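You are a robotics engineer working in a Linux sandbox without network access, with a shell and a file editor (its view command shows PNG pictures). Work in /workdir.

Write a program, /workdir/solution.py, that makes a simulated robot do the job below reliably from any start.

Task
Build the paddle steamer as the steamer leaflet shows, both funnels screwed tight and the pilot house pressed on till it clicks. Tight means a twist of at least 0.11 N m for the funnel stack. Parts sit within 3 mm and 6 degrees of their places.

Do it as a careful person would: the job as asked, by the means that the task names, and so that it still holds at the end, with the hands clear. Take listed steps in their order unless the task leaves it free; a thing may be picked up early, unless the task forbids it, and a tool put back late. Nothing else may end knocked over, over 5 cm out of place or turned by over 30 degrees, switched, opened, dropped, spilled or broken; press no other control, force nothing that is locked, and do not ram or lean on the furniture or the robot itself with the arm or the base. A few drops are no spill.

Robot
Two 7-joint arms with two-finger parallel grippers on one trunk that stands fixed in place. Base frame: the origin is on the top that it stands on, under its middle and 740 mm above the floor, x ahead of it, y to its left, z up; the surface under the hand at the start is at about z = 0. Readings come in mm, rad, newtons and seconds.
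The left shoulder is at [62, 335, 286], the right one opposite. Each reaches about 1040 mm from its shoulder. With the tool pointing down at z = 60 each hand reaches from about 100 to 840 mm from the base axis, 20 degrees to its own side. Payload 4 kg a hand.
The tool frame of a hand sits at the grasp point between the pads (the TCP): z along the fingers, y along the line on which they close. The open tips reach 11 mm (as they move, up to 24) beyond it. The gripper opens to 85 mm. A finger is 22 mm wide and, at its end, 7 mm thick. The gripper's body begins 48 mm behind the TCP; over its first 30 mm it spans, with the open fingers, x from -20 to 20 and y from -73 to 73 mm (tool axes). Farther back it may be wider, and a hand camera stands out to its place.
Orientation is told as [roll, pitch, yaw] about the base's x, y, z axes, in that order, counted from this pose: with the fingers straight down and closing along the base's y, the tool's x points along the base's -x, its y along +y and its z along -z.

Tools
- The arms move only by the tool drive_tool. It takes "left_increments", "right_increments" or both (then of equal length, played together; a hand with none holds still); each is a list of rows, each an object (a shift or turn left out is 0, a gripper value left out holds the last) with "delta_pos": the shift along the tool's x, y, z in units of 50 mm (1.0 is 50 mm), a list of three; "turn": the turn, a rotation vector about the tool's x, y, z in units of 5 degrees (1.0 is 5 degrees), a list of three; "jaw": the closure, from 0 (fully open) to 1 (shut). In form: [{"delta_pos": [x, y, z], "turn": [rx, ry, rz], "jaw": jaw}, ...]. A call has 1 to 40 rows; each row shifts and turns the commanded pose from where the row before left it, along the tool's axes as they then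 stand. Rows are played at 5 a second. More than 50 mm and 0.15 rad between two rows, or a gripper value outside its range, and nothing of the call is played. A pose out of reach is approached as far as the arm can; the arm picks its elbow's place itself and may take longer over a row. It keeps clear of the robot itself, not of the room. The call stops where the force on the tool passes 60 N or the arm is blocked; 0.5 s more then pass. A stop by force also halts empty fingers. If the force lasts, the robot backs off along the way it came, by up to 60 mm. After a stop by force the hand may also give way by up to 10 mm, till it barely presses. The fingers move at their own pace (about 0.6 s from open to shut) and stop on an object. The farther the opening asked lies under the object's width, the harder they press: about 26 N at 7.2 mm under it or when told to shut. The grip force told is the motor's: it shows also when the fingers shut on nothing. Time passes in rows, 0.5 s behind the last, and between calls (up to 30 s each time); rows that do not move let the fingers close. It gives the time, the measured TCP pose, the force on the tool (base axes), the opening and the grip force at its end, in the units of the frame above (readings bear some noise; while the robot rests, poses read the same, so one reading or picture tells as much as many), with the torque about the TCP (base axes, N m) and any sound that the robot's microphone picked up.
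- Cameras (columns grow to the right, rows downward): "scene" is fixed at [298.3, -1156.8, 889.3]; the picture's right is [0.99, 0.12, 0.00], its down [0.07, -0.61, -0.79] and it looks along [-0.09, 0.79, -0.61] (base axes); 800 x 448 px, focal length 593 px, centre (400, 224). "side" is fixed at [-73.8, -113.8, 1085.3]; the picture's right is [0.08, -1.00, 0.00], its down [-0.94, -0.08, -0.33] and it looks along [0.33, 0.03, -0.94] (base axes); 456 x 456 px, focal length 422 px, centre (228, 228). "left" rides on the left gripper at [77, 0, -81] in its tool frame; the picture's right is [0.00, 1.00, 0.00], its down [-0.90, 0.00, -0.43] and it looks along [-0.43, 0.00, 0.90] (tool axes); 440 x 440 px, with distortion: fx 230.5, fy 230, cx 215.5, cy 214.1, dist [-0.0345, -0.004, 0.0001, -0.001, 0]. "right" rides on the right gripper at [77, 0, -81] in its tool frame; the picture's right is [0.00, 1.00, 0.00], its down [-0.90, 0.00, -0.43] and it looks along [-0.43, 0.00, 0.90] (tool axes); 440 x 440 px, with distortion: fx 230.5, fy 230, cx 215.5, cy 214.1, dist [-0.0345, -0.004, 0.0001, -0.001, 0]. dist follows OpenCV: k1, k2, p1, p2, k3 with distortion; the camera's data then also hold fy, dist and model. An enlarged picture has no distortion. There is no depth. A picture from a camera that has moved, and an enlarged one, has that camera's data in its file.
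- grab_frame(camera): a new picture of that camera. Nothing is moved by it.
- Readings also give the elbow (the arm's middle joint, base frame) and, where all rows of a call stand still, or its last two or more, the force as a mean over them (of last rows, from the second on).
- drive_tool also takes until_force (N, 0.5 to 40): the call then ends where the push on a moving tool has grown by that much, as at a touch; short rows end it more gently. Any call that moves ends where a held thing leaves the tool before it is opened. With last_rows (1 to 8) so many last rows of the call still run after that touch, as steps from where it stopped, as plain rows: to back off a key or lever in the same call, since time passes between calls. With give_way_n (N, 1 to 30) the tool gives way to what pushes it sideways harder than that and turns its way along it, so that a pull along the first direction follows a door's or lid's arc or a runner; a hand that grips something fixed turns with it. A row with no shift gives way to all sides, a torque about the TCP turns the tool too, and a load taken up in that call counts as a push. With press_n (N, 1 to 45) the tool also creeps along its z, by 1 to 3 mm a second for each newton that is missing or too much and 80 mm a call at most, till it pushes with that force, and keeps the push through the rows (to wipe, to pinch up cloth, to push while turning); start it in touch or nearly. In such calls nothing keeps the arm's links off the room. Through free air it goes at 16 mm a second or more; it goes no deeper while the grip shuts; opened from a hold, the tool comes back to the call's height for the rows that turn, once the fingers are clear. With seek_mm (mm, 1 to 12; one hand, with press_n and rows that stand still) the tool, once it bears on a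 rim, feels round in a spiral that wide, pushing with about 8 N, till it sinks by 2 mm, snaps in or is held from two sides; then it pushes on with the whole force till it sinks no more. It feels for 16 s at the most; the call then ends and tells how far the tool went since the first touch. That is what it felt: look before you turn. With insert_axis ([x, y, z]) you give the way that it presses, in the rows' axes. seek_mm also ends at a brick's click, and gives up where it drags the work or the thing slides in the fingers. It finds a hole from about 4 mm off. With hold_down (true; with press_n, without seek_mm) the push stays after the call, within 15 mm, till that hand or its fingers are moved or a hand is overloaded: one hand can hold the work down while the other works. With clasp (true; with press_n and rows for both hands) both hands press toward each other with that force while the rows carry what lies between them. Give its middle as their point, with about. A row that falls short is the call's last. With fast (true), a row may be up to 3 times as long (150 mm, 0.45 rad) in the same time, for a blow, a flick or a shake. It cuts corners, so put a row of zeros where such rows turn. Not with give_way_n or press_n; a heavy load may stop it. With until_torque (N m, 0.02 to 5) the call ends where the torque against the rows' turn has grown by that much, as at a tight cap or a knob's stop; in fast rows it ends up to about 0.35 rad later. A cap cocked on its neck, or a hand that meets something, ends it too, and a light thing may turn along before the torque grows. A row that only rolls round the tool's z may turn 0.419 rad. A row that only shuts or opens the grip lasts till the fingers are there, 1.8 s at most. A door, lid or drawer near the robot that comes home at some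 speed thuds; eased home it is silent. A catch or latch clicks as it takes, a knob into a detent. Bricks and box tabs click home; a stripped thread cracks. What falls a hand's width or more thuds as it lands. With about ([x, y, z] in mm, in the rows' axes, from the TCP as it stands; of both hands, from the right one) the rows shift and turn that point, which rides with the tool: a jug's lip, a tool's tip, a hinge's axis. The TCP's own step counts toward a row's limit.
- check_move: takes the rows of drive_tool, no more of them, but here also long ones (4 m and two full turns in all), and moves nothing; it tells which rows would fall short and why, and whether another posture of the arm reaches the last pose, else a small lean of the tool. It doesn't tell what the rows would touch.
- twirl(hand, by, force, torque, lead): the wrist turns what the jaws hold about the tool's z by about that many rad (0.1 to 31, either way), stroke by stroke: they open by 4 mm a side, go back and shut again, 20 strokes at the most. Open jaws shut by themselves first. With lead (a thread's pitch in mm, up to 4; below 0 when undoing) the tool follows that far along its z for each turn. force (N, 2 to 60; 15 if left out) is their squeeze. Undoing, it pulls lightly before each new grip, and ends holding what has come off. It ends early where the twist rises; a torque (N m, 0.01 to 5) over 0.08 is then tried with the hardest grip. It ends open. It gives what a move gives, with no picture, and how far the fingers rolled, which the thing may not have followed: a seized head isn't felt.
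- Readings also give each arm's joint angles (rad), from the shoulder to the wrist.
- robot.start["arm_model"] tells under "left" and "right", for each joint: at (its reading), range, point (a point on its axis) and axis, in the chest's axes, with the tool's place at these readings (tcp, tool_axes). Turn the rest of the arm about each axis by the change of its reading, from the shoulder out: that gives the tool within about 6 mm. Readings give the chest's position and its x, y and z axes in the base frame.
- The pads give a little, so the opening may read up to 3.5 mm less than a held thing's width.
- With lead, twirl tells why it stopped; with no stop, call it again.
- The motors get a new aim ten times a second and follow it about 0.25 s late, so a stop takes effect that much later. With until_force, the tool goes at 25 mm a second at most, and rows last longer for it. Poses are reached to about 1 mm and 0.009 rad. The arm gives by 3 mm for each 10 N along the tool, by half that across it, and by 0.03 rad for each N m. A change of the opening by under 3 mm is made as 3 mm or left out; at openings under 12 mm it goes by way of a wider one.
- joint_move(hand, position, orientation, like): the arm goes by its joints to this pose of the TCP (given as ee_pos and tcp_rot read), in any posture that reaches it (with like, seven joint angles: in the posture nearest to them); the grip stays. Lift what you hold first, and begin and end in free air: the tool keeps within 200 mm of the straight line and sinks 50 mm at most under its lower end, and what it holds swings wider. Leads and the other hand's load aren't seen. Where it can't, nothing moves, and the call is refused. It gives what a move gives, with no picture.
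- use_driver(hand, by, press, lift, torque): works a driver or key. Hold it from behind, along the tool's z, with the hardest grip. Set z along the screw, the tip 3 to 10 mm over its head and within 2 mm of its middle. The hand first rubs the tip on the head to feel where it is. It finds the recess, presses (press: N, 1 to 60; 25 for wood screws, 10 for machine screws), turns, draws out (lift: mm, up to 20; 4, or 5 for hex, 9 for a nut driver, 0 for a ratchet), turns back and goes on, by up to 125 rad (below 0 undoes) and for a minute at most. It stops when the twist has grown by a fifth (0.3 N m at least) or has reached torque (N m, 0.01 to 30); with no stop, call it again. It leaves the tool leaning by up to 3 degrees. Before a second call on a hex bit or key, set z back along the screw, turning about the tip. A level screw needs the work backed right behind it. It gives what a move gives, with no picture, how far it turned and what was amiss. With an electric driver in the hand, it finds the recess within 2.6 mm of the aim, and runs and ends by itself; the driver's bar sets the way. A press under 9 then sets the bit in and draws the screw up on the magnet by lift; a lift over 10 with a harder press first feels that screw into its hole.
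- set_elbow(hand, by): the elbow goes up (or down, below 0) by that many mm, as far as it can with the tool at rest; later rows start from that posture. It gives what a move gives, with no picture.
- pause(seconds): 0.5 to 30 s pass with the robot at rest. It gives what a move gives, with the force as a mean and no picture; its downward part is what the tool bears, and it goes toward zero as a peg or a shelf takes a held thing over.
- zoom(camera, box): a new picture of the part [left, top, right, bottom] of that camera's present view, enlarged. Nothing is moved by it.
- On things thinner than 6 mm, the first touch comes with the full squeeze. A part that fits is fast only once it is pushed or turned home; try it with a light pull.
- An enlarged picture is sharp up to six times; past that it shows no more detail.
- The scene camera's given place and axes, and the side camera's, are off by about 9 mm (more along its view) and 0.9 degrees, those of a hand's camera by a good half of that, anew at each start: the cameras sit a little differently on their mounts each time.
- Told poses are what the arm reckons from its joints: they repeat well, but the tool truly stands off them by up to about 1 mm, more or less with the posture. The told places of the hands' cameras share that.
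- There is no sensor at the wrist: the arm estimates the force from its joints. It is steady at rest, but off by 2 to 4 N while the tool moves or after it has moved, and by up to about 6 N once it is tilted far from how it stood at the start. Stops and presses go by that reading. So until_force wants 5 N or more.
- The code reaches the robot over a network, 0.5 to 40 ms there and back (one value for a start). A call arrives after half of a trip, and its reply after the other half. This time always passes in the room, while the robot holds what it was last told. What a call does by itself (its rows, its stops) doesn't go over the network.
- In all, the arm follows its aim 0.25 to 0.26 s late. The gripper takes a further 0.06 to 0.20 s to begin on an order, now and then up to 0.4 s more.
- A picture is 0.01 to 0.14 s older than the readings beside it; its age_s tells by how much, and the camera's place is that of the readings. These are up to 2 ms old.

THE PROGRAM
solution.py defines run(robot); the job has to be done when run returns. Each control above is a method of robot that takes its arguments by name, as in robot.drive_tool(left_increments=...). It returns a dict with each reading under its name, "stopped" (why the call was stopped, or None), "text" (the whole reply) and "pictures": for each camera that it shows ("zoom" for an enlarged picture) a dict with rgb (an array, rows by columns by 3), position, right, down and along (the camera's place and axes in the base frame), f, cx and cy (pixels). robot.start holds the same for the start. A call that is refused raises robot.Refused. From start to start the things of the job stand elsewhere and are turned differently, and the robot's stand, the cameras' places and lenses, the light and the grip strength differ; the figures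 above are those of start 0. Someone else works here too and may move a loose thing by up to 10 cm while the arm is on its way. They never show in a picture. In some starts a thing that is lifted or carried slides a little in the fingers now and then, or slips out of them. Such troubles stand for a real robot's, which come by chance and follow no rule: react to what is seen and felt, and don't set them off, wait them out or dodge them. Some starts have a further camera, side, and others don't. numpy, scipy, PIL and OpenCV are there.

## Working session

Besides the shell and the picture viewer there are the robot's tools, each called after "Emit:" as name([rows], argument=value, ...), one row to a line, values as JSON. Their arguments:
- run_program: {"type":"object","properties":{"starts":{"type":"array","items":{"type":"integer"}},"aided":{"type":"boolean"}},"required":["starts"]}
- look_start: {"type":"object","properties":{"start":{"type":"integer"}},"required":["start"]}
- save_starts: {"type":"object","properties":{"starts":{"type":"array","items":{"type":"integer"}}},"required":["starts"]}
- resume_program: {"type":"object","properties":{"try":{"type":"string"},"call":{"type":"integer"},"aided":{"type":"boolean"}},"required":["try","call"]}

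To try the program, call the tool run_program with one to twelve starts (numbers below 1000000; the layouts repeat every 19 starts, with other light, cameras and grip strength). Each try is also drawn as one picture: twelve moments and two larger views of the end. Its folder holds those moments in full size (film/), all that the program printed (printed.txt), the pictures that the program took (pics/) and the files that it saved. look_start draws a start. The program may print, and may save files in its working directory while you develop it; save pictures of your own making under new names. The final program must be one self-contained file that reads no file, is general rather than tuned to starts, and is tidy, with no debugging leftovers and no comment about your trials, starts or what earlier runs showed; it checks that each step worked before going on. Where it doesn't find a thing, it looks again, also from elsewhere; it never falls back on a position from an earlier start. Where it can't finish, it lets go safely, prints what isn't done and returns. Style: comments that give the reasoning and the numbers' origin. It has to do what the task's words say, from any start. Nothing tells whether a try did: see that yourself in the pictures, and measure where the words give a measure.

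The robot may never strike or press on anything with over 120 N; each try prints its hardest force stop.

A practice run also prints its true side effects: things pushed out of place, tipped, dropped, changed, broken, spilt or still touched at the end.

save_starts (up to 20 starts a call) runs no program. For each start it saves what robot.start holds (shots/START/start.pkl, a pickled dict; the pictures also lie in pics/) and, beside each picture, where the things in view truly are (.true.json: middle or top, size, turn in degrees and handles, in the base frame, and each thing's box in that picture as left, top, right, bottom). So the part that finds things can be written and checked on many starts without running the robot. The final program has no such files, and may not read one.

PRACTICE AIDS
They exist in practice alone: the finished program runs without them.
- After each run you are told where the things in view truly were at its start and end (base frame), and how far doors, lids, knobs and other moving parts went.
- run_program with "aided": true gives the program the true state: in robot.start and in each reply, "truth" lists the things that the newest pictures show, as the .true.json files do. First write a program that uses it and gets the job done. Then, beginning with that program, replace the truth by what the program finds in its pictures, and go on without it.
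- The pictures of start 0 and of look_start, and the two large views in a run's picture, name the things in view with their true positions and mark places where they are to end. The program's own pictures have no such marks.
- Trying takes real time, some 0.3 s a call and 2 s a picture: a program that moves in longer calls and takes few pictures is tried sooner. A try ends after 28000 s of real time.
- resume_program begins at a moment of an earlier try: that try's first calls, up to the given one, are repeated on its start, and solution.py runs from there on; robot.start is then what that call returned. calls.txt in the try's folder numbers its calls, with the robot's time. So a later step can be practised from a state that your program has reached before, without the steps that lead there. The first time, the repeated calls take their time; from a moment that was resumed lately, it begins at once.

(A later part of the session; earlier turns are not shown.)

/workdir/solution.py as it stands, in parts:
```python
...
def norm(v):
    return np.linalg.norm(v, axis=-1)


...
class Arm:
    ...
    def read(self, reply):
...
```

```bash
cd /workdir && cmp solution.py dev/final_033.py && echo same && wc -l solution.py && ls runs | grep 033 && ls runs/033_start142 && cat runs/033_start142/printed.txt | tail -30
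```

```text
same
2287 solution.py
033_start136
033_start137
033_start138
033_start139
033_start140
033_start141
033_start142
033_start143
033_start144
033_start145
033_start146
033_start147
calls.txt
film
film.png
pics
printed.txt
solution.py
The steamer is built: the funnels bore 0.24 and 0.20 N m, and the pilot house clicked.
```

View /workdir/runs/033_start142/film.png

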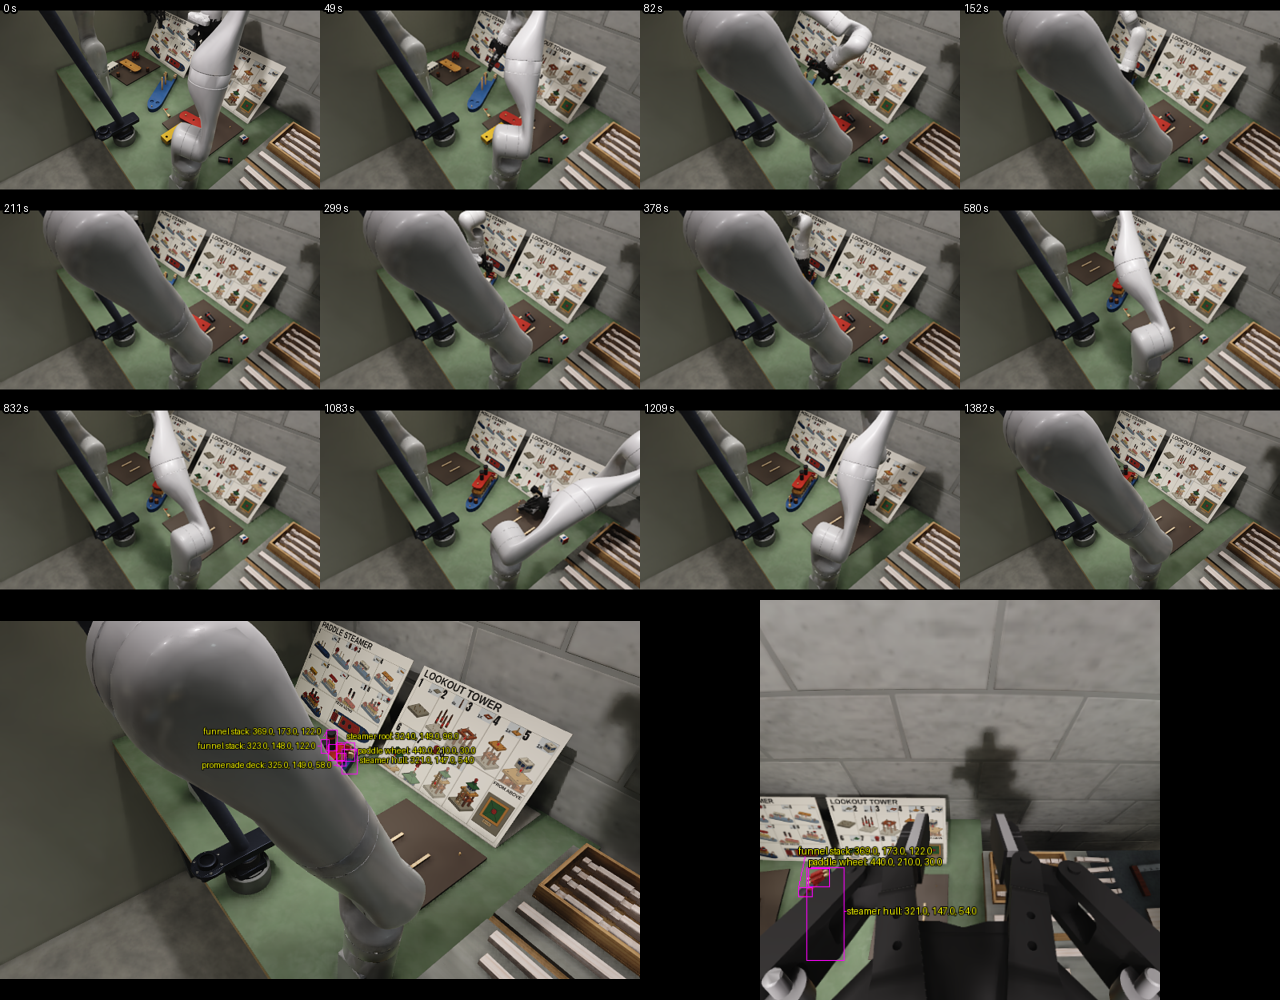

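```bash
cd /workdir && head -5 runs/033_start142/calls.txt && for d in runs/033_start*; do echo "$d $(wc -l < $d/calls.txt) $(tail -1 $d/calls.txt | cut -c1-80)"; done; cat runs/033_start*/calls.txt | sed -E 's/[0-9.+-]+/N/g' | sort | uniq -c | sort -rn | head -30
```

```text
1 1.0 s drive_tool
2 1.9 s drive_tool
3 9.4 s joint_move
4 17.7 s joint_move
5 17.7 s zoom
runs/033_start136 684 684 1245.0 s joint_move
runs/033_start137 621 621 1069.2 s joint_move
runs/033_start138 653 653 1215.8 s joint_move
runs/033_start139 682 682 1254.9 s joint_move
runs/033_start140 649 649 1226.7 s joint_move
runs/033_start141 578 578 1024.8 s joint_move
runs/033_start142 737 737 1381.8 s joint_move
runs/033_start143 730 730 1340.3 s joint_move
runs/033_start144 608 608 1091.6 s joint_move
runs/033_start145 663 663 1223.2 s joint_move
runs/033_start146 588 588 1037.7 s joint_move
runs/033_start147 698 698 1287.9 s joint_move
   3751 N N s zoom
   2558 N N s drive_tool
   1534 N N s joint_move
     48 N N s twirl
```

Emit:
run_program(starts=[148,149,150,151,152,153,154])

```text
start 148: the program ran to its end; ended at 988 s after 560 calls; force stops 0; side effects: none; picture: runs/034_start148/film.png
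truly, at the start (base frame, mm): steamer hull middle [303.0, 165.0, 54.0], turned 32.0 degrees; saloon block middle [174.0, 492.0, 24.0], turned 145.0 degrees; promenade deck middle [310.0, 509.0, 21.0], turned -90.0 degrees; berth block middle [179.0, -188.0, 22.0], turned -70.0 degrees; steamer roof middle [331.0, -304.0, 20.0], turned -98.0 degrees; paddle wheel middle [411.0, 592.0, 33.0], turned -90.0 degrees; toy barrel middle [381.0, 467.0, 24.0], turned 101.0 degrees; toy barrel middle [390.0, 415.0, 24.0], turned -99.0 degrees; toy flagstaff middle [446.0, -196.0, 44.0], turned 31.0 degrees; funnel stack middle [277.0, -103.0, 21.0], turned -112.0 degrees; funnel stack middle [474.0, -304.0, 17.0], turned -22.0 degrees; pilot house middle [254.0, -174.0, 24.0], turned -24.0 degrees; tower leaflet middle [604.0, -75.0, 133.0], turned -90.0 degrees; fittings board middle [319.0, -203.0, 9.0], turned -91.0 degrees; steamer leaflet middle [584.0, 455.0, 133.0], turned -92.0 degrees; deck board middle [315.0, 512.0, 9.0], turned -90.0 degrees
truly, at the end (base frame, mm): steamer hull middle [298.0, 163.0, 54.0], turned 27.0 degrees; saloon block middle [292.0, 159.0, 39.0], turned 27.0 degrees; promenade deck middle [294.0, 160.0, 58.0], turned 27.0 degrees; berth block middle [291.0, 159.0, 75.0], turned 27.0 degrees; steamer roof middle [296.0, 161.0, 96.0], turned 27.0 degrees; paddle wheel middle [177.0, 102.0, 30.0], turned 27.0 degrees; toy barrel middle [400.0, 197.0, 33.0], turned 68.0 degrees; toy barrel middle [386.0, 225.0, 33.0], turned -105.0 degrees; toy flagstaff middle [419.0, 224.0, 59.0], turned 28.0 degrees; funnel stack middle [250.0, 138.0, 122.0], turned -92.0 degrees; funnel stack middle [296.0, 162.0, 122.0], turned -41.0 degrees;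 pilot house middle [338.0, 183.0, 111.0], turned -63.0 degrees
truly, parts that move: mitre lock knob turns from 0 (shut) to 120 (open) degrees: -0 at the start, -0 to -0 on the way, -0 at the end
The steamer is built: the funnels bore 0.34 and 0.28 N m, and the pilot house clicked.

start 149: the program ran to its end; ended at 1060 s after 642 calls; force stops 0; side effects: none; picture: runs/034_start149/film.png
truly, at the start (base frame, mm): steamer hull middle [288.0, 149.0, 54.0], turned 28.0 degrees; saloon block middle [181.0, 462.0, 24.0], turned 17.0 degrees; promenade deck middle [320.0, 458.0, 21.0], turned -90.0 degrees; berth block middle [179.0, -185.0, 22.0], turned -3.0 degrees; steamer roof middle [294.0, -26.0, 18.0], turned 18.0 degrees; paddle wheel middle [460.0, 550.0, 33.0], turned 167.0 degrees; toy barrel middle [452.0, 463.0, 24.0], turned -57.0 degrees; toy barrel middle [257.0, 372.0, 24.0], turned -42.0 degrees; toy flagstaff middle [356.0, -310.0, 35.0], turned 41.0 degrees; funnel stack middle [266.0, -158.0, 21.0], turned -98.0 degrees; funnel stack middle [371.0, -250.0, 21.0], turned -49.0 degrees; pilot house middle [452.0, -69.0, 24.0], turned -178.0 degrees; steamer leaflet middle [604.0, 385.0, 133.0], turned -90.0 degrees; tower leaflet middle [604.0, -75.0, 133.0], turned -90.0 degrees; fittings board middle [317.0, -151.0, 9.0], turned -88.0 degrees; deck board middle [325.0, 460.0, 9.0], turned -90.0 degrees
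truly, at the end (base frame, mm): steamer hull middle [290.0, 158.0, 54.0], turned 10.0 degrees; saloon block middle [282.0, 157.0, 39.0], turned 10.0 degrees; promenade deck middle [286.0, 157.0, 58.0], turned 10.0 degrees; berth block middle [282.0, 156.0, 75.0], turned 10.0 degrees; steamer roof middle [287.0, 157.0, 96.0], turned 10.0 degrees; paddle wheel middle [157.0, 136.0, 30.0], turned 10.0 degrees; toy barrel middle [397.0, 160.0, 33.0], turned -74.0 degrees; toy barrel middle [391.0, 192.0, 33.0], turned -42.0 degrees; toy flagstaff middle [423.0, 181.0, 59.0], turned 10.0 degrees; funnel stack middle [236.0, 149.0, 122.0], turned 102.0 degrees; funnel stack middle [288.0, 158.0, 122.0], turned -154.0 degrees; pilot house middle [333.0, 165.0, 111.0], turned -170.0 degrees
truly, parts that move: mitre lock knob turns from 0 (shut) to 120 (open) degrees: -0 at the start, -0 to -0 on the way, -0 at the end; mitre gauge head turns from 0 (shut) to 60 (open) degrees: -0 at the start, -0 to -0 on the way, -0 at the end
The steamer is built: the funnels bore 0.23 and 0.24 N m, and the pilot house clicked.

start 150: the program ran to its end; ended at 1277 s after 691 calls; force stops 0; side effects: none; picture: runs/034_start150/film.png
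truly, at the start (base frame, mm): steamer hull middle [272.0, -48.0, 54.0], turned 119.0 degrees; saloon block middle [184.0, 199.0, 24.0], turned 27.0 degrees; promenade deck middle [308.0, 274.0, 21.0], turned -89.0 degrees; berth block middle [191.0, -377.0, 22.0], turned 147.0 degrees; steamer roof middle [400.0, -377.0, 18.0], turned 9.0 degrees; paddle wheel middle [377.0, 396.0, 33.0], turned 179.0 degrees; toy barrel middle [293.0, 444.0, 11.0], turned 178.0 degrees; toy barrel middle [442.0, 283.0, 24.0], turned -170.0 degrees; toy flagstaff middle [383.0, -258.0, 44.0], turned -96.0 degrees; funnel stack middle [449.0, -197.0, 12.0], turned -103.0 degrees; funnel stack middle [341.0, -259.0, 20.0], turned -156.0 degrees; pilot house middle [390.0, -454.0, 24.0], turned 7.0 degrees; tower leaflet middle [604.0, -275.0, 133.0], turned -90.0 degrees; steamer leaflet middle [592.0, 203.0, 133.0], turned -88.0 degrees; fittings board middle [319.0, -378.0, 9.0], turned -94.0 degrees; deck board middle [313.0, 277.0, 9.0], turned -89.0 degrees
truly, at the end (base frame, mm): steamer hull middle [275.0, -44.0, 54.0], turned 107.0 degrees; saloon block middle [277.0, -51.0, 39.0], turned 107.0 degrees; promenade deck middle [276.0, -48.0, 58.0], turned 107.0 degrees; berth block middle [277.0, -51.0, 75.0], turned 107.0 degrees; steamer roof middle [276.0, -47.0, 96.0], turned 107.0 degrees; paddle wheel middle [313.0, -173.0, 30.0], turned 107.0 degrees; toy barrel middle [229.0, 54.0, 33.0], turned -24.0 degrees; toy barrel middle [260.0, 63.0, 33.0], turned 125.0 degrees; toy flagstaff middle [237.0, 86.0, 59.0], turned 108.0 degrees; funnel stack middle [276.0, -46.0, 122.0], turned 62.0 degrees; funnel stack middle [291.0, -95.0, 122.0], turned -5.0 degrees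; pilot house middle [263.0, -2.0, 111.0], turned 16.0 degrees
truly, parts that move: mitre lock knob turns from 0 (shut) to 120 (open) degrees: -0 at the start, -0 to -0 on the way, -0 at the end
The steamer is built: the funnels bore 0.17 and 0.24 N m, and the pilot house clicked.

start 151: the program ran to its end; ended at 1365 s after 736 calls; force stops 0; side effects: none; picture: runs/034_start151/film.png
truly, at the start (base frame, mm): steamer hull middle [275.0, 140.0, 54.0], turned -29.0 degrees; saloon block middle [216.0, 595.0, 24.0], turned 157.0 degrees; promenade deck middle [326.0, 493.0, 21.0], turned -97.0 degrees; berth block middle [210.0, -285.0, 22.0], turned 64.0 degrees; steamer roof middle [323.0, -279.0, 23.0], turned -68.0 degrees; paddle wheel middle [439.0, 539.0, 33.0], turned -12.0 degrees; toy barrel middle [220.0, 361.0, 11.0], turned 173.0 degrees; toy barrel middle [491.0, 379.0, 11.0], turned -87.0 degrees; toy flagstaff middle [287.0, -97.0, 44.0], turned 23.0 degrees; funnel stack middle [266.0, -153.0, 21.0], turned -136.0 degrees; funnel stack middle [222.0, -92.0, 21.0], turned 34.0 degrees; pilot house middle [360.0, -90.0, 24.0], turned -26.0 degrees; tower leaflet middle [604.0, -75.0, 133.0], turned -90.0 degrees; fittings board middle [327.0, -201.0, 9.0], turned -93.0 degrees; steamer leaflet middle [604.0, 385.0, 133.0], turned -90.0 degrees; deck board middle [331.0, 495.0, 9.0], turned -97.0 degrees
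truly, at the end (base frame, mm): steamer hull middle [264.0, 144.0, 54.0], turned -36.0 degrees; saloon block middle [258.0, 148.0, 39.0], turned -36.0 degrees; promenade deck middle [260.0, 146.0, 58.0], turned -36.0 degrees; berth block middle [257.0, 149.0, 75.0], turned -36.0 degrees; steamer roof middle [262.0, 145.0, 96.0], turned -36.0 degrees; paddle wheel middle [154.0, 223.0, 30.0], turned -36.0 degrees; toy barrel middle [359.0, 94.0, 33.0], turned -177.0 degrees; toy barrel middle [340.0, 68.0, 33.0], turned -145.0 degrees; toy flagstaff middle [373.0, 63.0, 59.0], turned -34.0 degrees; funnel stack middle [262.0, 145.0, 122.0], turned -14.0 degrees; funnel stack middle [220.0, 176.0, 122.0], turned 178.0 degrees; pilot house middle [300.0, 118.0, 111.0], turned -37.0 degrees
The steamer is built: the funnels bore 0.22 and 0.23 N m, and the pilot house clicked.

start 152: the program ran to its end; ended at 1210 s after 668 calls; force stops 0; side effects: none; picture: runs/034_start152/film.png
truly, at the start (base frame, mm): steamer hull middle [313.0, -46.0, 54.0], turned -171.0 degrees; saloon block middle [179.0, 346.0, 24.0], turned -79.0 degrees; promenade deck middle [300.0, 271.0, 21.0], turned -93.0 degrees; berth block middle [211.0, -451.0, 22.0], turned -110.0 degrees; steamer roof middle [313.0, -361.0, 26.0], turned -95.0 degrees; paddle wheel middle [419.0, 279.0, 33.0], turned 34.0 degrees; toy barrel middle [330.0, 400.0, 24.0], turned -171.0 degrees; toy barrel middle [201.0, 228.0, 24.0], turned -26.0 degrees; toy flagstaff middle [328.0, -252.0, 44.0], turned -172.0 degrees; funnel stack middle [274.0, -229.0, 20.0], turned 165.0 degrees; funnel stack middle [436.0, -267.0, 21.0], turned 160.0 degrees; pilot house middle [346.0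, -515.0, 14.0], turned -161.0 degrees; tower leaflet middle [604.0, -275.0, 133.0], turned -90.0 degrees; fittings board middle [319.0, -357.0, 9.0], turned -95.0 degrees; steamer leaflet middle [604.0, 185.0, 133.0], turned -90.0 degrees; deck board middle [305.0, 274.0, 9.0], turned -93.0 degrees
truly, at the end (base frame, mm): steamer hull middle [310.0, -36.0, 54.0], turned 180.0 degrees; saloon block middle [317.0, -36.0, 39.0], turned 180.0 degrees; promenade deck middle [314.0, -36.0, 58.0], turned 180.0 degrees; berth block middle [318.0, -36.0, 75.0], turned 180.0 degrees; steamer roof middle [313.0, -36.0, 96.0], turned 180.0 degrees; paddle wheel middle [444.0, -37.0, 30.0], turned 0.0 degrees; toy barrel middle [204.0, -20.0, 33.0], turned 94.0 degrees; toy barrel middle [203.0, -52.0, 33.0], turned 23.0 degrees; toy flagstaff middle [174.0, -36.0, 59.0], turned 180.0 degrees; funnel stack middle [312.0, -36.0, 122.0], turned -65.0 degrees; funnel stack middle [364.0, -36.0, 122.0], turned -119.0 degrees; pilot house middle [266.0, -36.0, 111.0], turned -91.0 degrees
The steamer is built: the funnels bore 0.31 and 0.35 N m, and the pilot house clicked.

start 153: the program ran to its end; ended at 1080 s after 603 calls; force stops 0; side effects: none; picture: runs/034_start153/film.png
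truly, at the start (base frame, mm): steamer hull middle [267.0, 79.0, 54.0], turned -157.0 degrees; saloon block middle [211.0, 309.0, 24.0], turned -164.0 degrees; promenade deck middle [336.0, 375.0, 21.0], turned -89.0 degrees; berth block middle [175.0, -340.0, 20.0], turned -98.0 degrees; steamer roof middle [324.0, -290.0, 26.0], turned -94.0 degrees; paddle wheel middle [384.0, 605.0, 24.0], turned -106.0 degrees; toy barrel middle [416.0, 403.0, 24.0], turned 167.0 degrees; toy barrel middle [436.0, 354.0, 24.0], turned 99.0 degrees; toy flagstaff middle [374.0, -163.0, 44.0], turned -7.0 degrees; funnel stack middle [246.0, -399.0, 20.0], turned 154.0 degrees; funnel stack middle [250.0, -187.0, 21.0], turned -158.0 degrees; pilot house middle [369.0, -404.0, 24.0], turned 13.0 degrees; tower leaflet middle [604.0, -175.0, 133.0], turned -90.0 degrees; steamer leaflet middle [600.0, 309.0, 133.0], turned -91.0 degrees; fittings board middle [329.0, -286.0, 9.0], turned -94.0 degrees; deck board middle [341.0, 378.0, 9.0], turned -89.0 degrees
truly, at the end (base frame, mm): steamer hull middle [266.0, 75.0, 54.0], turned -161.0 degrees; saloon block middle [273.0, 78.0, 39.0], turned -161.0 degrees; promenade deck middle [270.0, 77.0, 58.0], turned -161.0 degrees; berth block middle [274.0, 78.0, 75.0], turned -161.0 degrees; steamer roof middle [269.0, 77.0, 96.0], turned -161.0 degrees; paddle wheel middle [393.0, 120.0, 30.0], turned -161.0 degrees; toy barrel middle [171.0, 25.0, 33.0], turned 19.0 degrees; toy barrel middle [161.0, 55.0, 33.0], turned 105.0 degrees; toy flagstaff middle [138.0, 31.0, 59.0], turned -159.0 degrees; funnel stack middle [268.0, 76.0, 122.0], turned -37.0 degrees; funnel stack middle [317.0, 93.0, 122.0], turned -172.0 degrees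; pilot house middle [225.0, 61.0, 111.0], turned 109.0 degrees
The steamer is built: the funnels bore 0.20 and 0.25 N m, and the pilot house clicked.

start 154: the program ran to its end; ended at 1034 s after 627 calls; force stops 0; side effects: none; picture: runs/034_start154/film.png
truly, at the start (base frame, mm): steamer hull middle [266.0, 126.0, 54.0], turned 30.0 degrees; saloon block middle [180.0, 443.0, 24.0], turned -36.0 degrees; promenade deck middle [315.0, 426.0, 21.0], turned -90.0 degrees; berth block middle [191.0, -100.0, 22.0], turned 131.0 degrees; steamer roof middle [223.0, -223.0, 23.0], turned -5.0 degrees; paddle wheel middle [424.0, 550.0, 33.0], turned 46.0 degrees; toy barrel middle [385.0, 437.0, 24.0], turned -95.0 degrees; toy barrel middle [294.0, 541.0, 24.0], turned 129.0 degrees; toy flagstaff middle [279.0, -67.0, 44.0], turned 41.0 degrees; funnel stack middle [422.0, -151.0, 21.0], turned 161.0 degrees; funnel stack middle [330.0, -305.0, 21.0], turned 134.0 degrees; pilot house middle [362.0, -189.0, 24.0], turned -71.0 degrees; steamer leaflet middle [584.0, 386.0, 133.0], turned -90.0 degrees; deck board middle [320.0, 429.0, 9.0], turned -90.0 degrees; tower leaflet middle [604.0, -75.0, 133.0], turned -90.0 degrees; fittings board middle [299.0, -184.0, 9.0], turned -90.0 degrees
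truly, at the end (base frame, mm): steamer hull middle [271.0, 126.0, 54.0], turned 26.0 degrees; saloon block middle [266.0, 123.0, 39.0], turned 26.0 degrees; promenade deck middle [268.0, 124.0, 58.0], turned 26.0 degrees; berth block middle [264.0, 122.0, 75.0], turned 26.0 degrees; steamer roof middle [269.0, 125.0, 96.0], turned 26.0 degrees; paddle wheel middle [150.0, 68.0, 30.0], turned -154.0 degrees; toy barrel middle [360.0, 186.0, 33.0], turned -171.0 degrees; toy barrel middle [374.0, 158.0, 33.0], turned 127.0 degrees; toy flagstaff middle [393.0, 185.0, 59.0], turned 28.0 degrees; funnel stack middle [223.0, 102.0, 122.0], turned 172.0 degrees; funnel stack middle [270.0, 125.0, 122.0], turned -79.0 degrees; pilot house middle [311.0, 145.0, 111.0], turned -64.0 degrees
The steamer is built: the funnels bore 0.26 and 0.22 N m, and the pilot house clicked.
```

```bash
cd /workdir && cmp solution.py dev/final_033.py && cmp solution.py runs/034_start154/solution.py && echo same
cat > /tmp/chk.py <<'E'
import numpy as np
names="hull saloon prom berth roof wheel b1 b2 flag f1 f2 house".split()
D={
148:[(298,163,54,27),(292,159,39,27),(294,160,58,27),(291,159,75,27),(296,161,96,27),(177,102,30,27),(400,197,33,68),(386,225,33,-105),(419,224,59,28),(250,138,122,-92),(296,162,122,-41),(338,183,111,-63)],
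149:[(290,158,54,10),(282,157,39,10),(286,157,58,10),(282,156,75,10),(287,157,96,10),(157,136,30,10),(397,160,33,-74),(391,192,33,-42),(423,181,59,10),(236,149,122,102),(288,158,122,-154),(333,165,111,-170)],
150:[(275,-44,54,107),(277,-51,39,107),(276,-48,58,107),(277,-51,75,107),(276,-47,96,107),(313,-173,30,107),(229,54,33,-24),(260,63,33,125),(237,86,59,108),(276,-46,122,62),(291,-95,122,-5),(263,-2,111,16)],
151:[(264,144,54,-36),(258,148,39,-36),(260,146,58,-36),(257,149,75,-36),(262,145,96,-36),(154,223,30,-36),(359,94,33,-177),(340,68,33,-145),(373,63,59,-34),(262,145,122,-14),(220,176,122,178),(300,118,111,-37)],
152:[(310,-36,54,180),(317,-36,39,180),(314,-36,58,180),(318,-36,75,180),(313,-36,96,180),(444,-37,30,0),(204,-20,33,94),(203,-52,33,23),(174,-36,59,180),(312,-36,122,-65),(364,-36,122,-119),(266,-36,111,-91)],
153:[(266,75,54,-161),(273,78,39,-161),(270,77,58,-161),(274,78,75,-161),(269,77,96,-161),(393,120,30,-161),(171,25,33,19),(161,55,33,105),(138,31,59,-159),(268,76,122,-37),(317,93,122,-172),(225,61,111,109)],
154:[(271,126,54,26),(266,123,39,26),(268,124,58,26),(264,122,75,26),(269,125,96,26),(150,68,30,-154),(360,186,33,-171),(374,158,33,127),(393,185,59,28),(223,102,122,172),(270,125,122,-79),(311,145,111,-64)]}
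A=[]
for s,r in D.items():
    r=np.array(r,float);h=r[0];a=np.radians(h[3]);R=np.array([[np.cos(a),np.sin(a)],[-np.sin(a),np.cos(a)]])
    L=np.c_[(r[:,:2]-h[:2])@R.T,r[:,2],(r[:,3]-h[3]+180)%360-180]
    if L[6,1]>L[7,1]: L[[6,7]]=L[[7,6]]
    if L[9,0]>L[10,0]: L[[9,10]]=L[[10,9]]
    A.append(L)
A=np.array(A)
for i,n in enumerate(names):
    m=np.median(A[:,i,:3],0)
    print(n,m.round(1),'max dev',np.linalg.norm(A[:,i,:3]-m,axis=1).max().round(1),'turn',A[:,i,3])
E
python3 /tmp/chk.py; grep -n -i "house" solution.py | head -40; ls runs/034_start150/film runs/034_start150/pics | tail -30
```

```text
same
hull [ 0.  0. 54.] max dev 0.0 turn [0. 0. 0. 0. 0. 0. 0.]
saloon [-7.2 -0.3 39. ] max dev 1.4 turn [0. 0. 0. 0. 0. 0. 0.]
prom [-4.1 -0.5 58. ] max dev 0.9 turn [0. 0. 0. 0. 0. 0. 0.]
berth [-8.1 -0.2 75. ] max dev 0.9 turn [0. 0. 0. 0. 0. 0. 0.]
roof [-3.  -0.4 96. ] max dev 0.8 turn [0. 0. 0. 0. 0. 0. 0.]
wheel [-134.7    0.9   30. ] max dev 2.1 turn [   0.    0.    0.    0. -180.    0. -180.]
b1 [106.2 -16.4  33. ] max dev 1.2 turn [  41.  -84.   18. -109.  -86.  -94.  101.]
b2 [106.3  15.4  33. ] max dev 1.1 turn [-132.  -52. -131. -141. -157. -180.  163.]
flag [135.5  -0.5  59. ] max dev 1.2 turn [1. 0. 1. 2. 0. 2. 2.]
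f1 [-54.1  -0.4 122. ] max dev 1.1 turn [-119.   92. -112. -146.   61.  -11.  146.]
f2 [ -2.2  -0.3 122. ] max dev 0.9 turn [ -68. -164.  -45.   22.  115.  124. -105.]
house [ 44.   -0.3 111. ] max dev 0.7 turn [ -90. -180.  -91.   -1.   89.  -90.  -90.]
6:The funnels are screwed down till the twist shows them tight; the pilot house is pressed till it is heard to click.
486:def house_kind():
492:    return Kind("pilot house", pieces, 1.5, RED, [[Z], [unit(X + 0.07 * Z)], [-Z]], pinches, same=QUARTERS, entry=9)
514:FUNNEL, HOUSE, FLAGSTAFF = funnel_kind(), house_kind(), flagstaff_kind()
533:    (FUNNEL, (POSTS[0], 0, 96)), (FUNNEL, (POSTS[1], 0, 96)), (FLAGSTAFF, (144, 0, 24)), (HOUSE, (44, 0, 96)))]
1397:KIT = [HULL, SALOON, DECK, BERTH, ROOF, WHEEL, TRAY, TRAY, HOUSE, FUNNEL, FUNNEL, BARREL, BARREL, FLAGSTAFF]
2000:            if kind is HOUSE:  # its peg is on the roof, which has some play on the posts
2132:    def press(self, house):
2133:        """Presses on the house's roof with the shut finger tips, harder and harder till it clicks.
2135:        tools = pose(apply(house.pose, 30 * Z[None])[0] + tip_reach(0) * Z, ANY_TURN @ TOOL_DOWN)
2136:        for arm in sorted(self.arms, key=lambda arm: norm(arm.tool[:3, 3] - house.middle)):
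2138:                tool = tools[self.over(arm, tools, 0, but=house)]
2141:            raise Trouble("neither hand gets over the pilot house")
2143:        self.inspect(house, self.snap(arm, house.corners, 8))
2144:        if house.lost or norm(house.middle[:2] - tool[:2, 3]) > 4:
2145:            raise Trouble("the pilot house is not where it was")
2154:        house.fast = self.clicked
2197:        if kind is HOUSE and guided:
2217:            thing.fast = kind is HOUSE and self.clicked
2234:                if not held and self.in_place(thing, seat) and thing.fast == (kind in (FUNNEL, HOUSE)):
2284:        print(f"The steamer is built: the funnels bore {twists} N m, and the pilot house clicked.")
703_zoom.json
703_zoom.png
705_zoom.json
705_zoom.png
706_zoom.json
706_zoom.png
707_zoom.json
707_zoom.png
708_zoom.json
708_zoom.png
709_zoom.json
709_zoom.png
715_zoom.json
715_zoom.png
717_zoom.json
717_zoom.png
719_zoom.json
719_zoom.png
720_zoom.json
720_zoom.png
721_zoom.json
721_zoom.png
725_zoom.json
725_zoom.png
729_zoom.json
729_zoom.png
737_zoom.json
737_zoom.png
740_zoom.json
740_zoom.png
```

View /workdir/runs/034_start150/film.png

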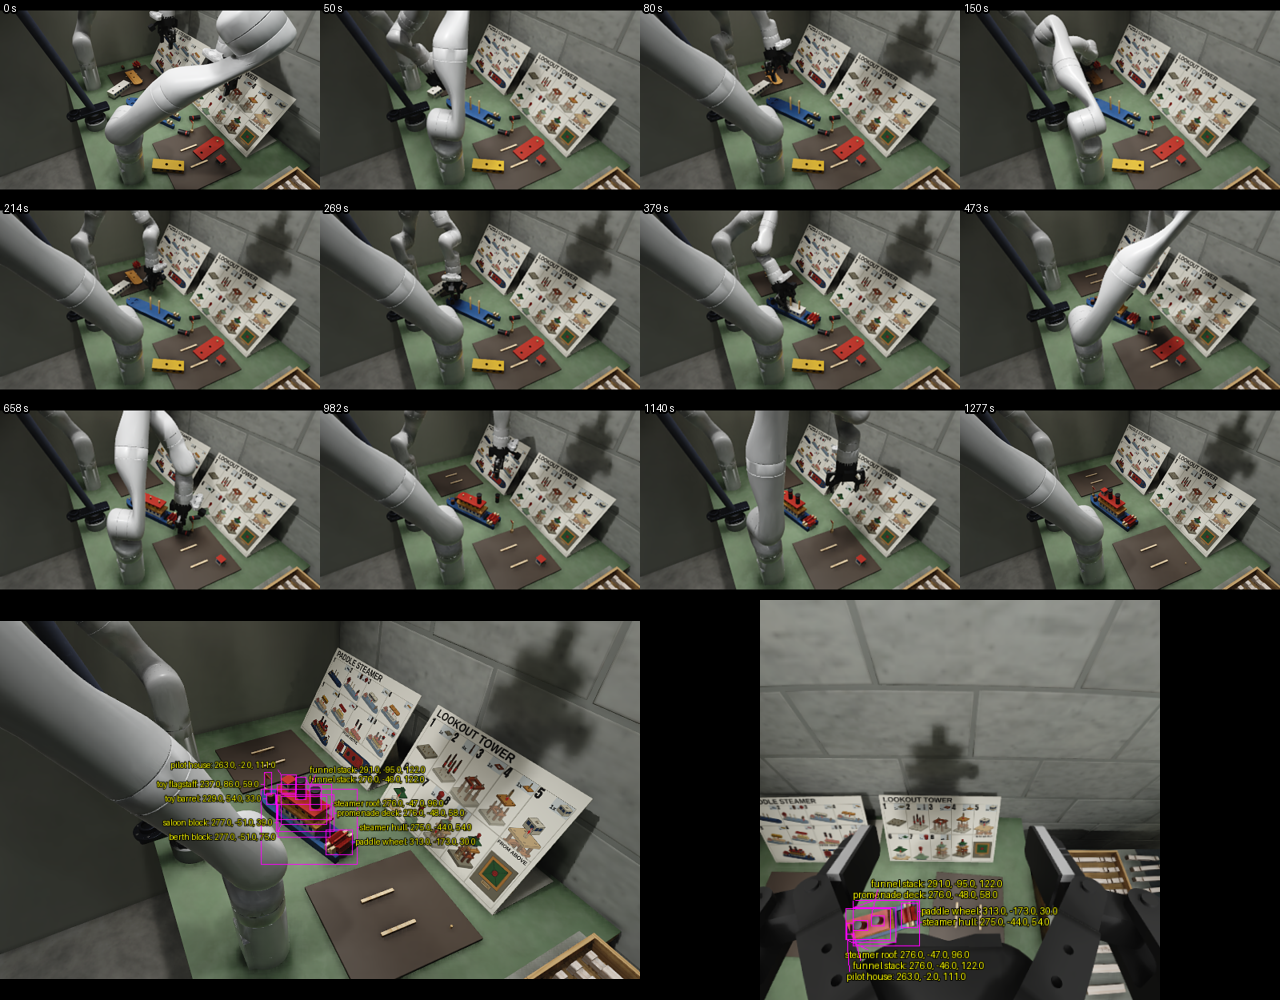

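```bash
cd /workdir && sed -n 484,493p solution.py && sed -n 526,534p solution.py && cat >> /tmp/chk.py <<'E'
import sys; sys.dont_write_bytecode=True; sys.path.insert(0,'/workdir')
import solution as S, re
src=open('/workdir/solution.py').read().splitlines()
var=next(m.group(1) for l in src[532:520:-1] for m in [re.match(r'([A-Z_]+) = \[',l)] if m)
print('--- against the seats', var)
key={'saloon':[1],'promenade':[2],'berth':[3],'roof':[4],'wheel':[5],'barrel':[6,7],'flagstaff':[8],'funnel':[9,10],'house':[11]}
for kind,seat in getattr(S,var):
    c=np.asarray(kind.corners); mid=(c.min(0)+c.max(0))/2
    want=seat[:3,:3]@mid+seat[:3,3]
    idx=next(v for k,v in key.items() if k in kind.name)
    d=np.min([np.linalg.norm(A[:,i,:3]-want,axis=1) for i in idx],0)
    print(kind.name,want.round(1),'max off',d.max().round(1))
E
python3 /tmp/chk.py | sed -n '/against/,$p'
```

```text
def house_kind():
    pieces = [box(WHITE, -13, 13, -13, 13, 0, 26), box(RED, -14.9, 14.9, -14.9, 14.9, 26, 30), *mouth(4.9, 0)]
    pieces += [box(PANE, -9, 9, 12.95, 13.05, 12, 22, paint=True, axes=axes) for axes in QUARTERS]
    pinches = [Pinch(30, (spread(15, 2), [26.5, 28, 29.5]), ([-8, 0, 8], [28, 18]), axes) for axes in QUARTERS[:2]]
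    pinches += [Pinch(26, (spread(13, 2), spread(11, 2) + 11), ([-6, 0, 6], [6, 12]), axes, lying=True)
                for axes in QUARTERS[:2]]
    return Kind("pilot house", pieces, 1.5, RED, [[Z], [unit(X + 0.07 * Z)], [-Z]], pinches, same=QUARTERS, entry=9)

    return Kind("steamer", pieces, HULL.shape.step, BLUE, HULL.rests, alike=HALF_TURNS[:2])


# The leaflet's steps in their order, with each part's seat in the hull's frame.
STEPS = [(kind, pose(seat)) for kind, seat in (
    (BARREL, (106, 16, 33.5)), (BARREL, (106, -16, 33.5)), (WHEEL, (-135.3, 0, 30)),
    (SALOON, SEATS["saloon"]), (DECK, SEATS["deck"]), (BERTH, SEATS["berth"]), (ROOF, SEATS["roof"]),
    (FUNNEL, (POSTS[0], 0, 96)), (FUNNEL, (POSTS[1], 0, 96)), (FLAGSTAFF, (144, 0, 24)), (HOUSE, (44, 0, 96)))]

--- against the seats STEPSTraceback (most recent call last):
  File "/tmp/chk.py", line 29, in <module>
    c=np.asarray(kind.corners); mid=(c.min(0)+c.max(0))/2
                 ^^^^^^^^^^^^
AttributeError: 'Kind' object has no attribute 'corners'
```

```bash
cd /workdir && grep -n "corners" solution.py | head -8; sed -i 's/np.asarray(kind.corners)/np.asarray(kind.shape.corners)/' /tmp/chk.py; python3 /tmp/chk.py 2>&1 | sed -n '/against/,$p;/Error/p'; cmp solution.py dev/final_033.py && echo unchanged
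```

```text
305:        self.corners = self.edges[:, 0]
306:        self.middle = (self.corners.min(0) + self.corners.max(0)) / 2
307:        self.radius = norm(self.corners - self.middle).max()
634:            for colour, corners in thing.kind.shape.outlines:
635:                pixels, depths = self.project(apply(thing.pose, corners))
705:        corners = apply(T, shape.corners)
706:        hits, moves, floor = [], [], corners[:, 2].min()
708:            gaps = ground.clearance(corners[::3], reach=25)
--- against the seats STEPS
barrel [106.   16.   33.5] max off 1.4
barrel [106.  -16.   33.5] max off 1.3
paddle wheel [-135.3    0.    30. ] max off 1.6
saloon block [-7.  0. 39.] max off 1.3
promenade deck [-4.5  0.  58. ] max off 1.1
berth block [-8.  0. 75.] max off 0.7
roof [-3.   0.  96.5] max off 1.1
funnel [-54.    0.  122.5] max off 1.0
funnel [ -2.    0.  122.5] max off 0.9
flagstaff [135.6   0.   59. ] max off 1.7
pilot house [ 44.   0. 111.] max off 0.9
unchanged
```

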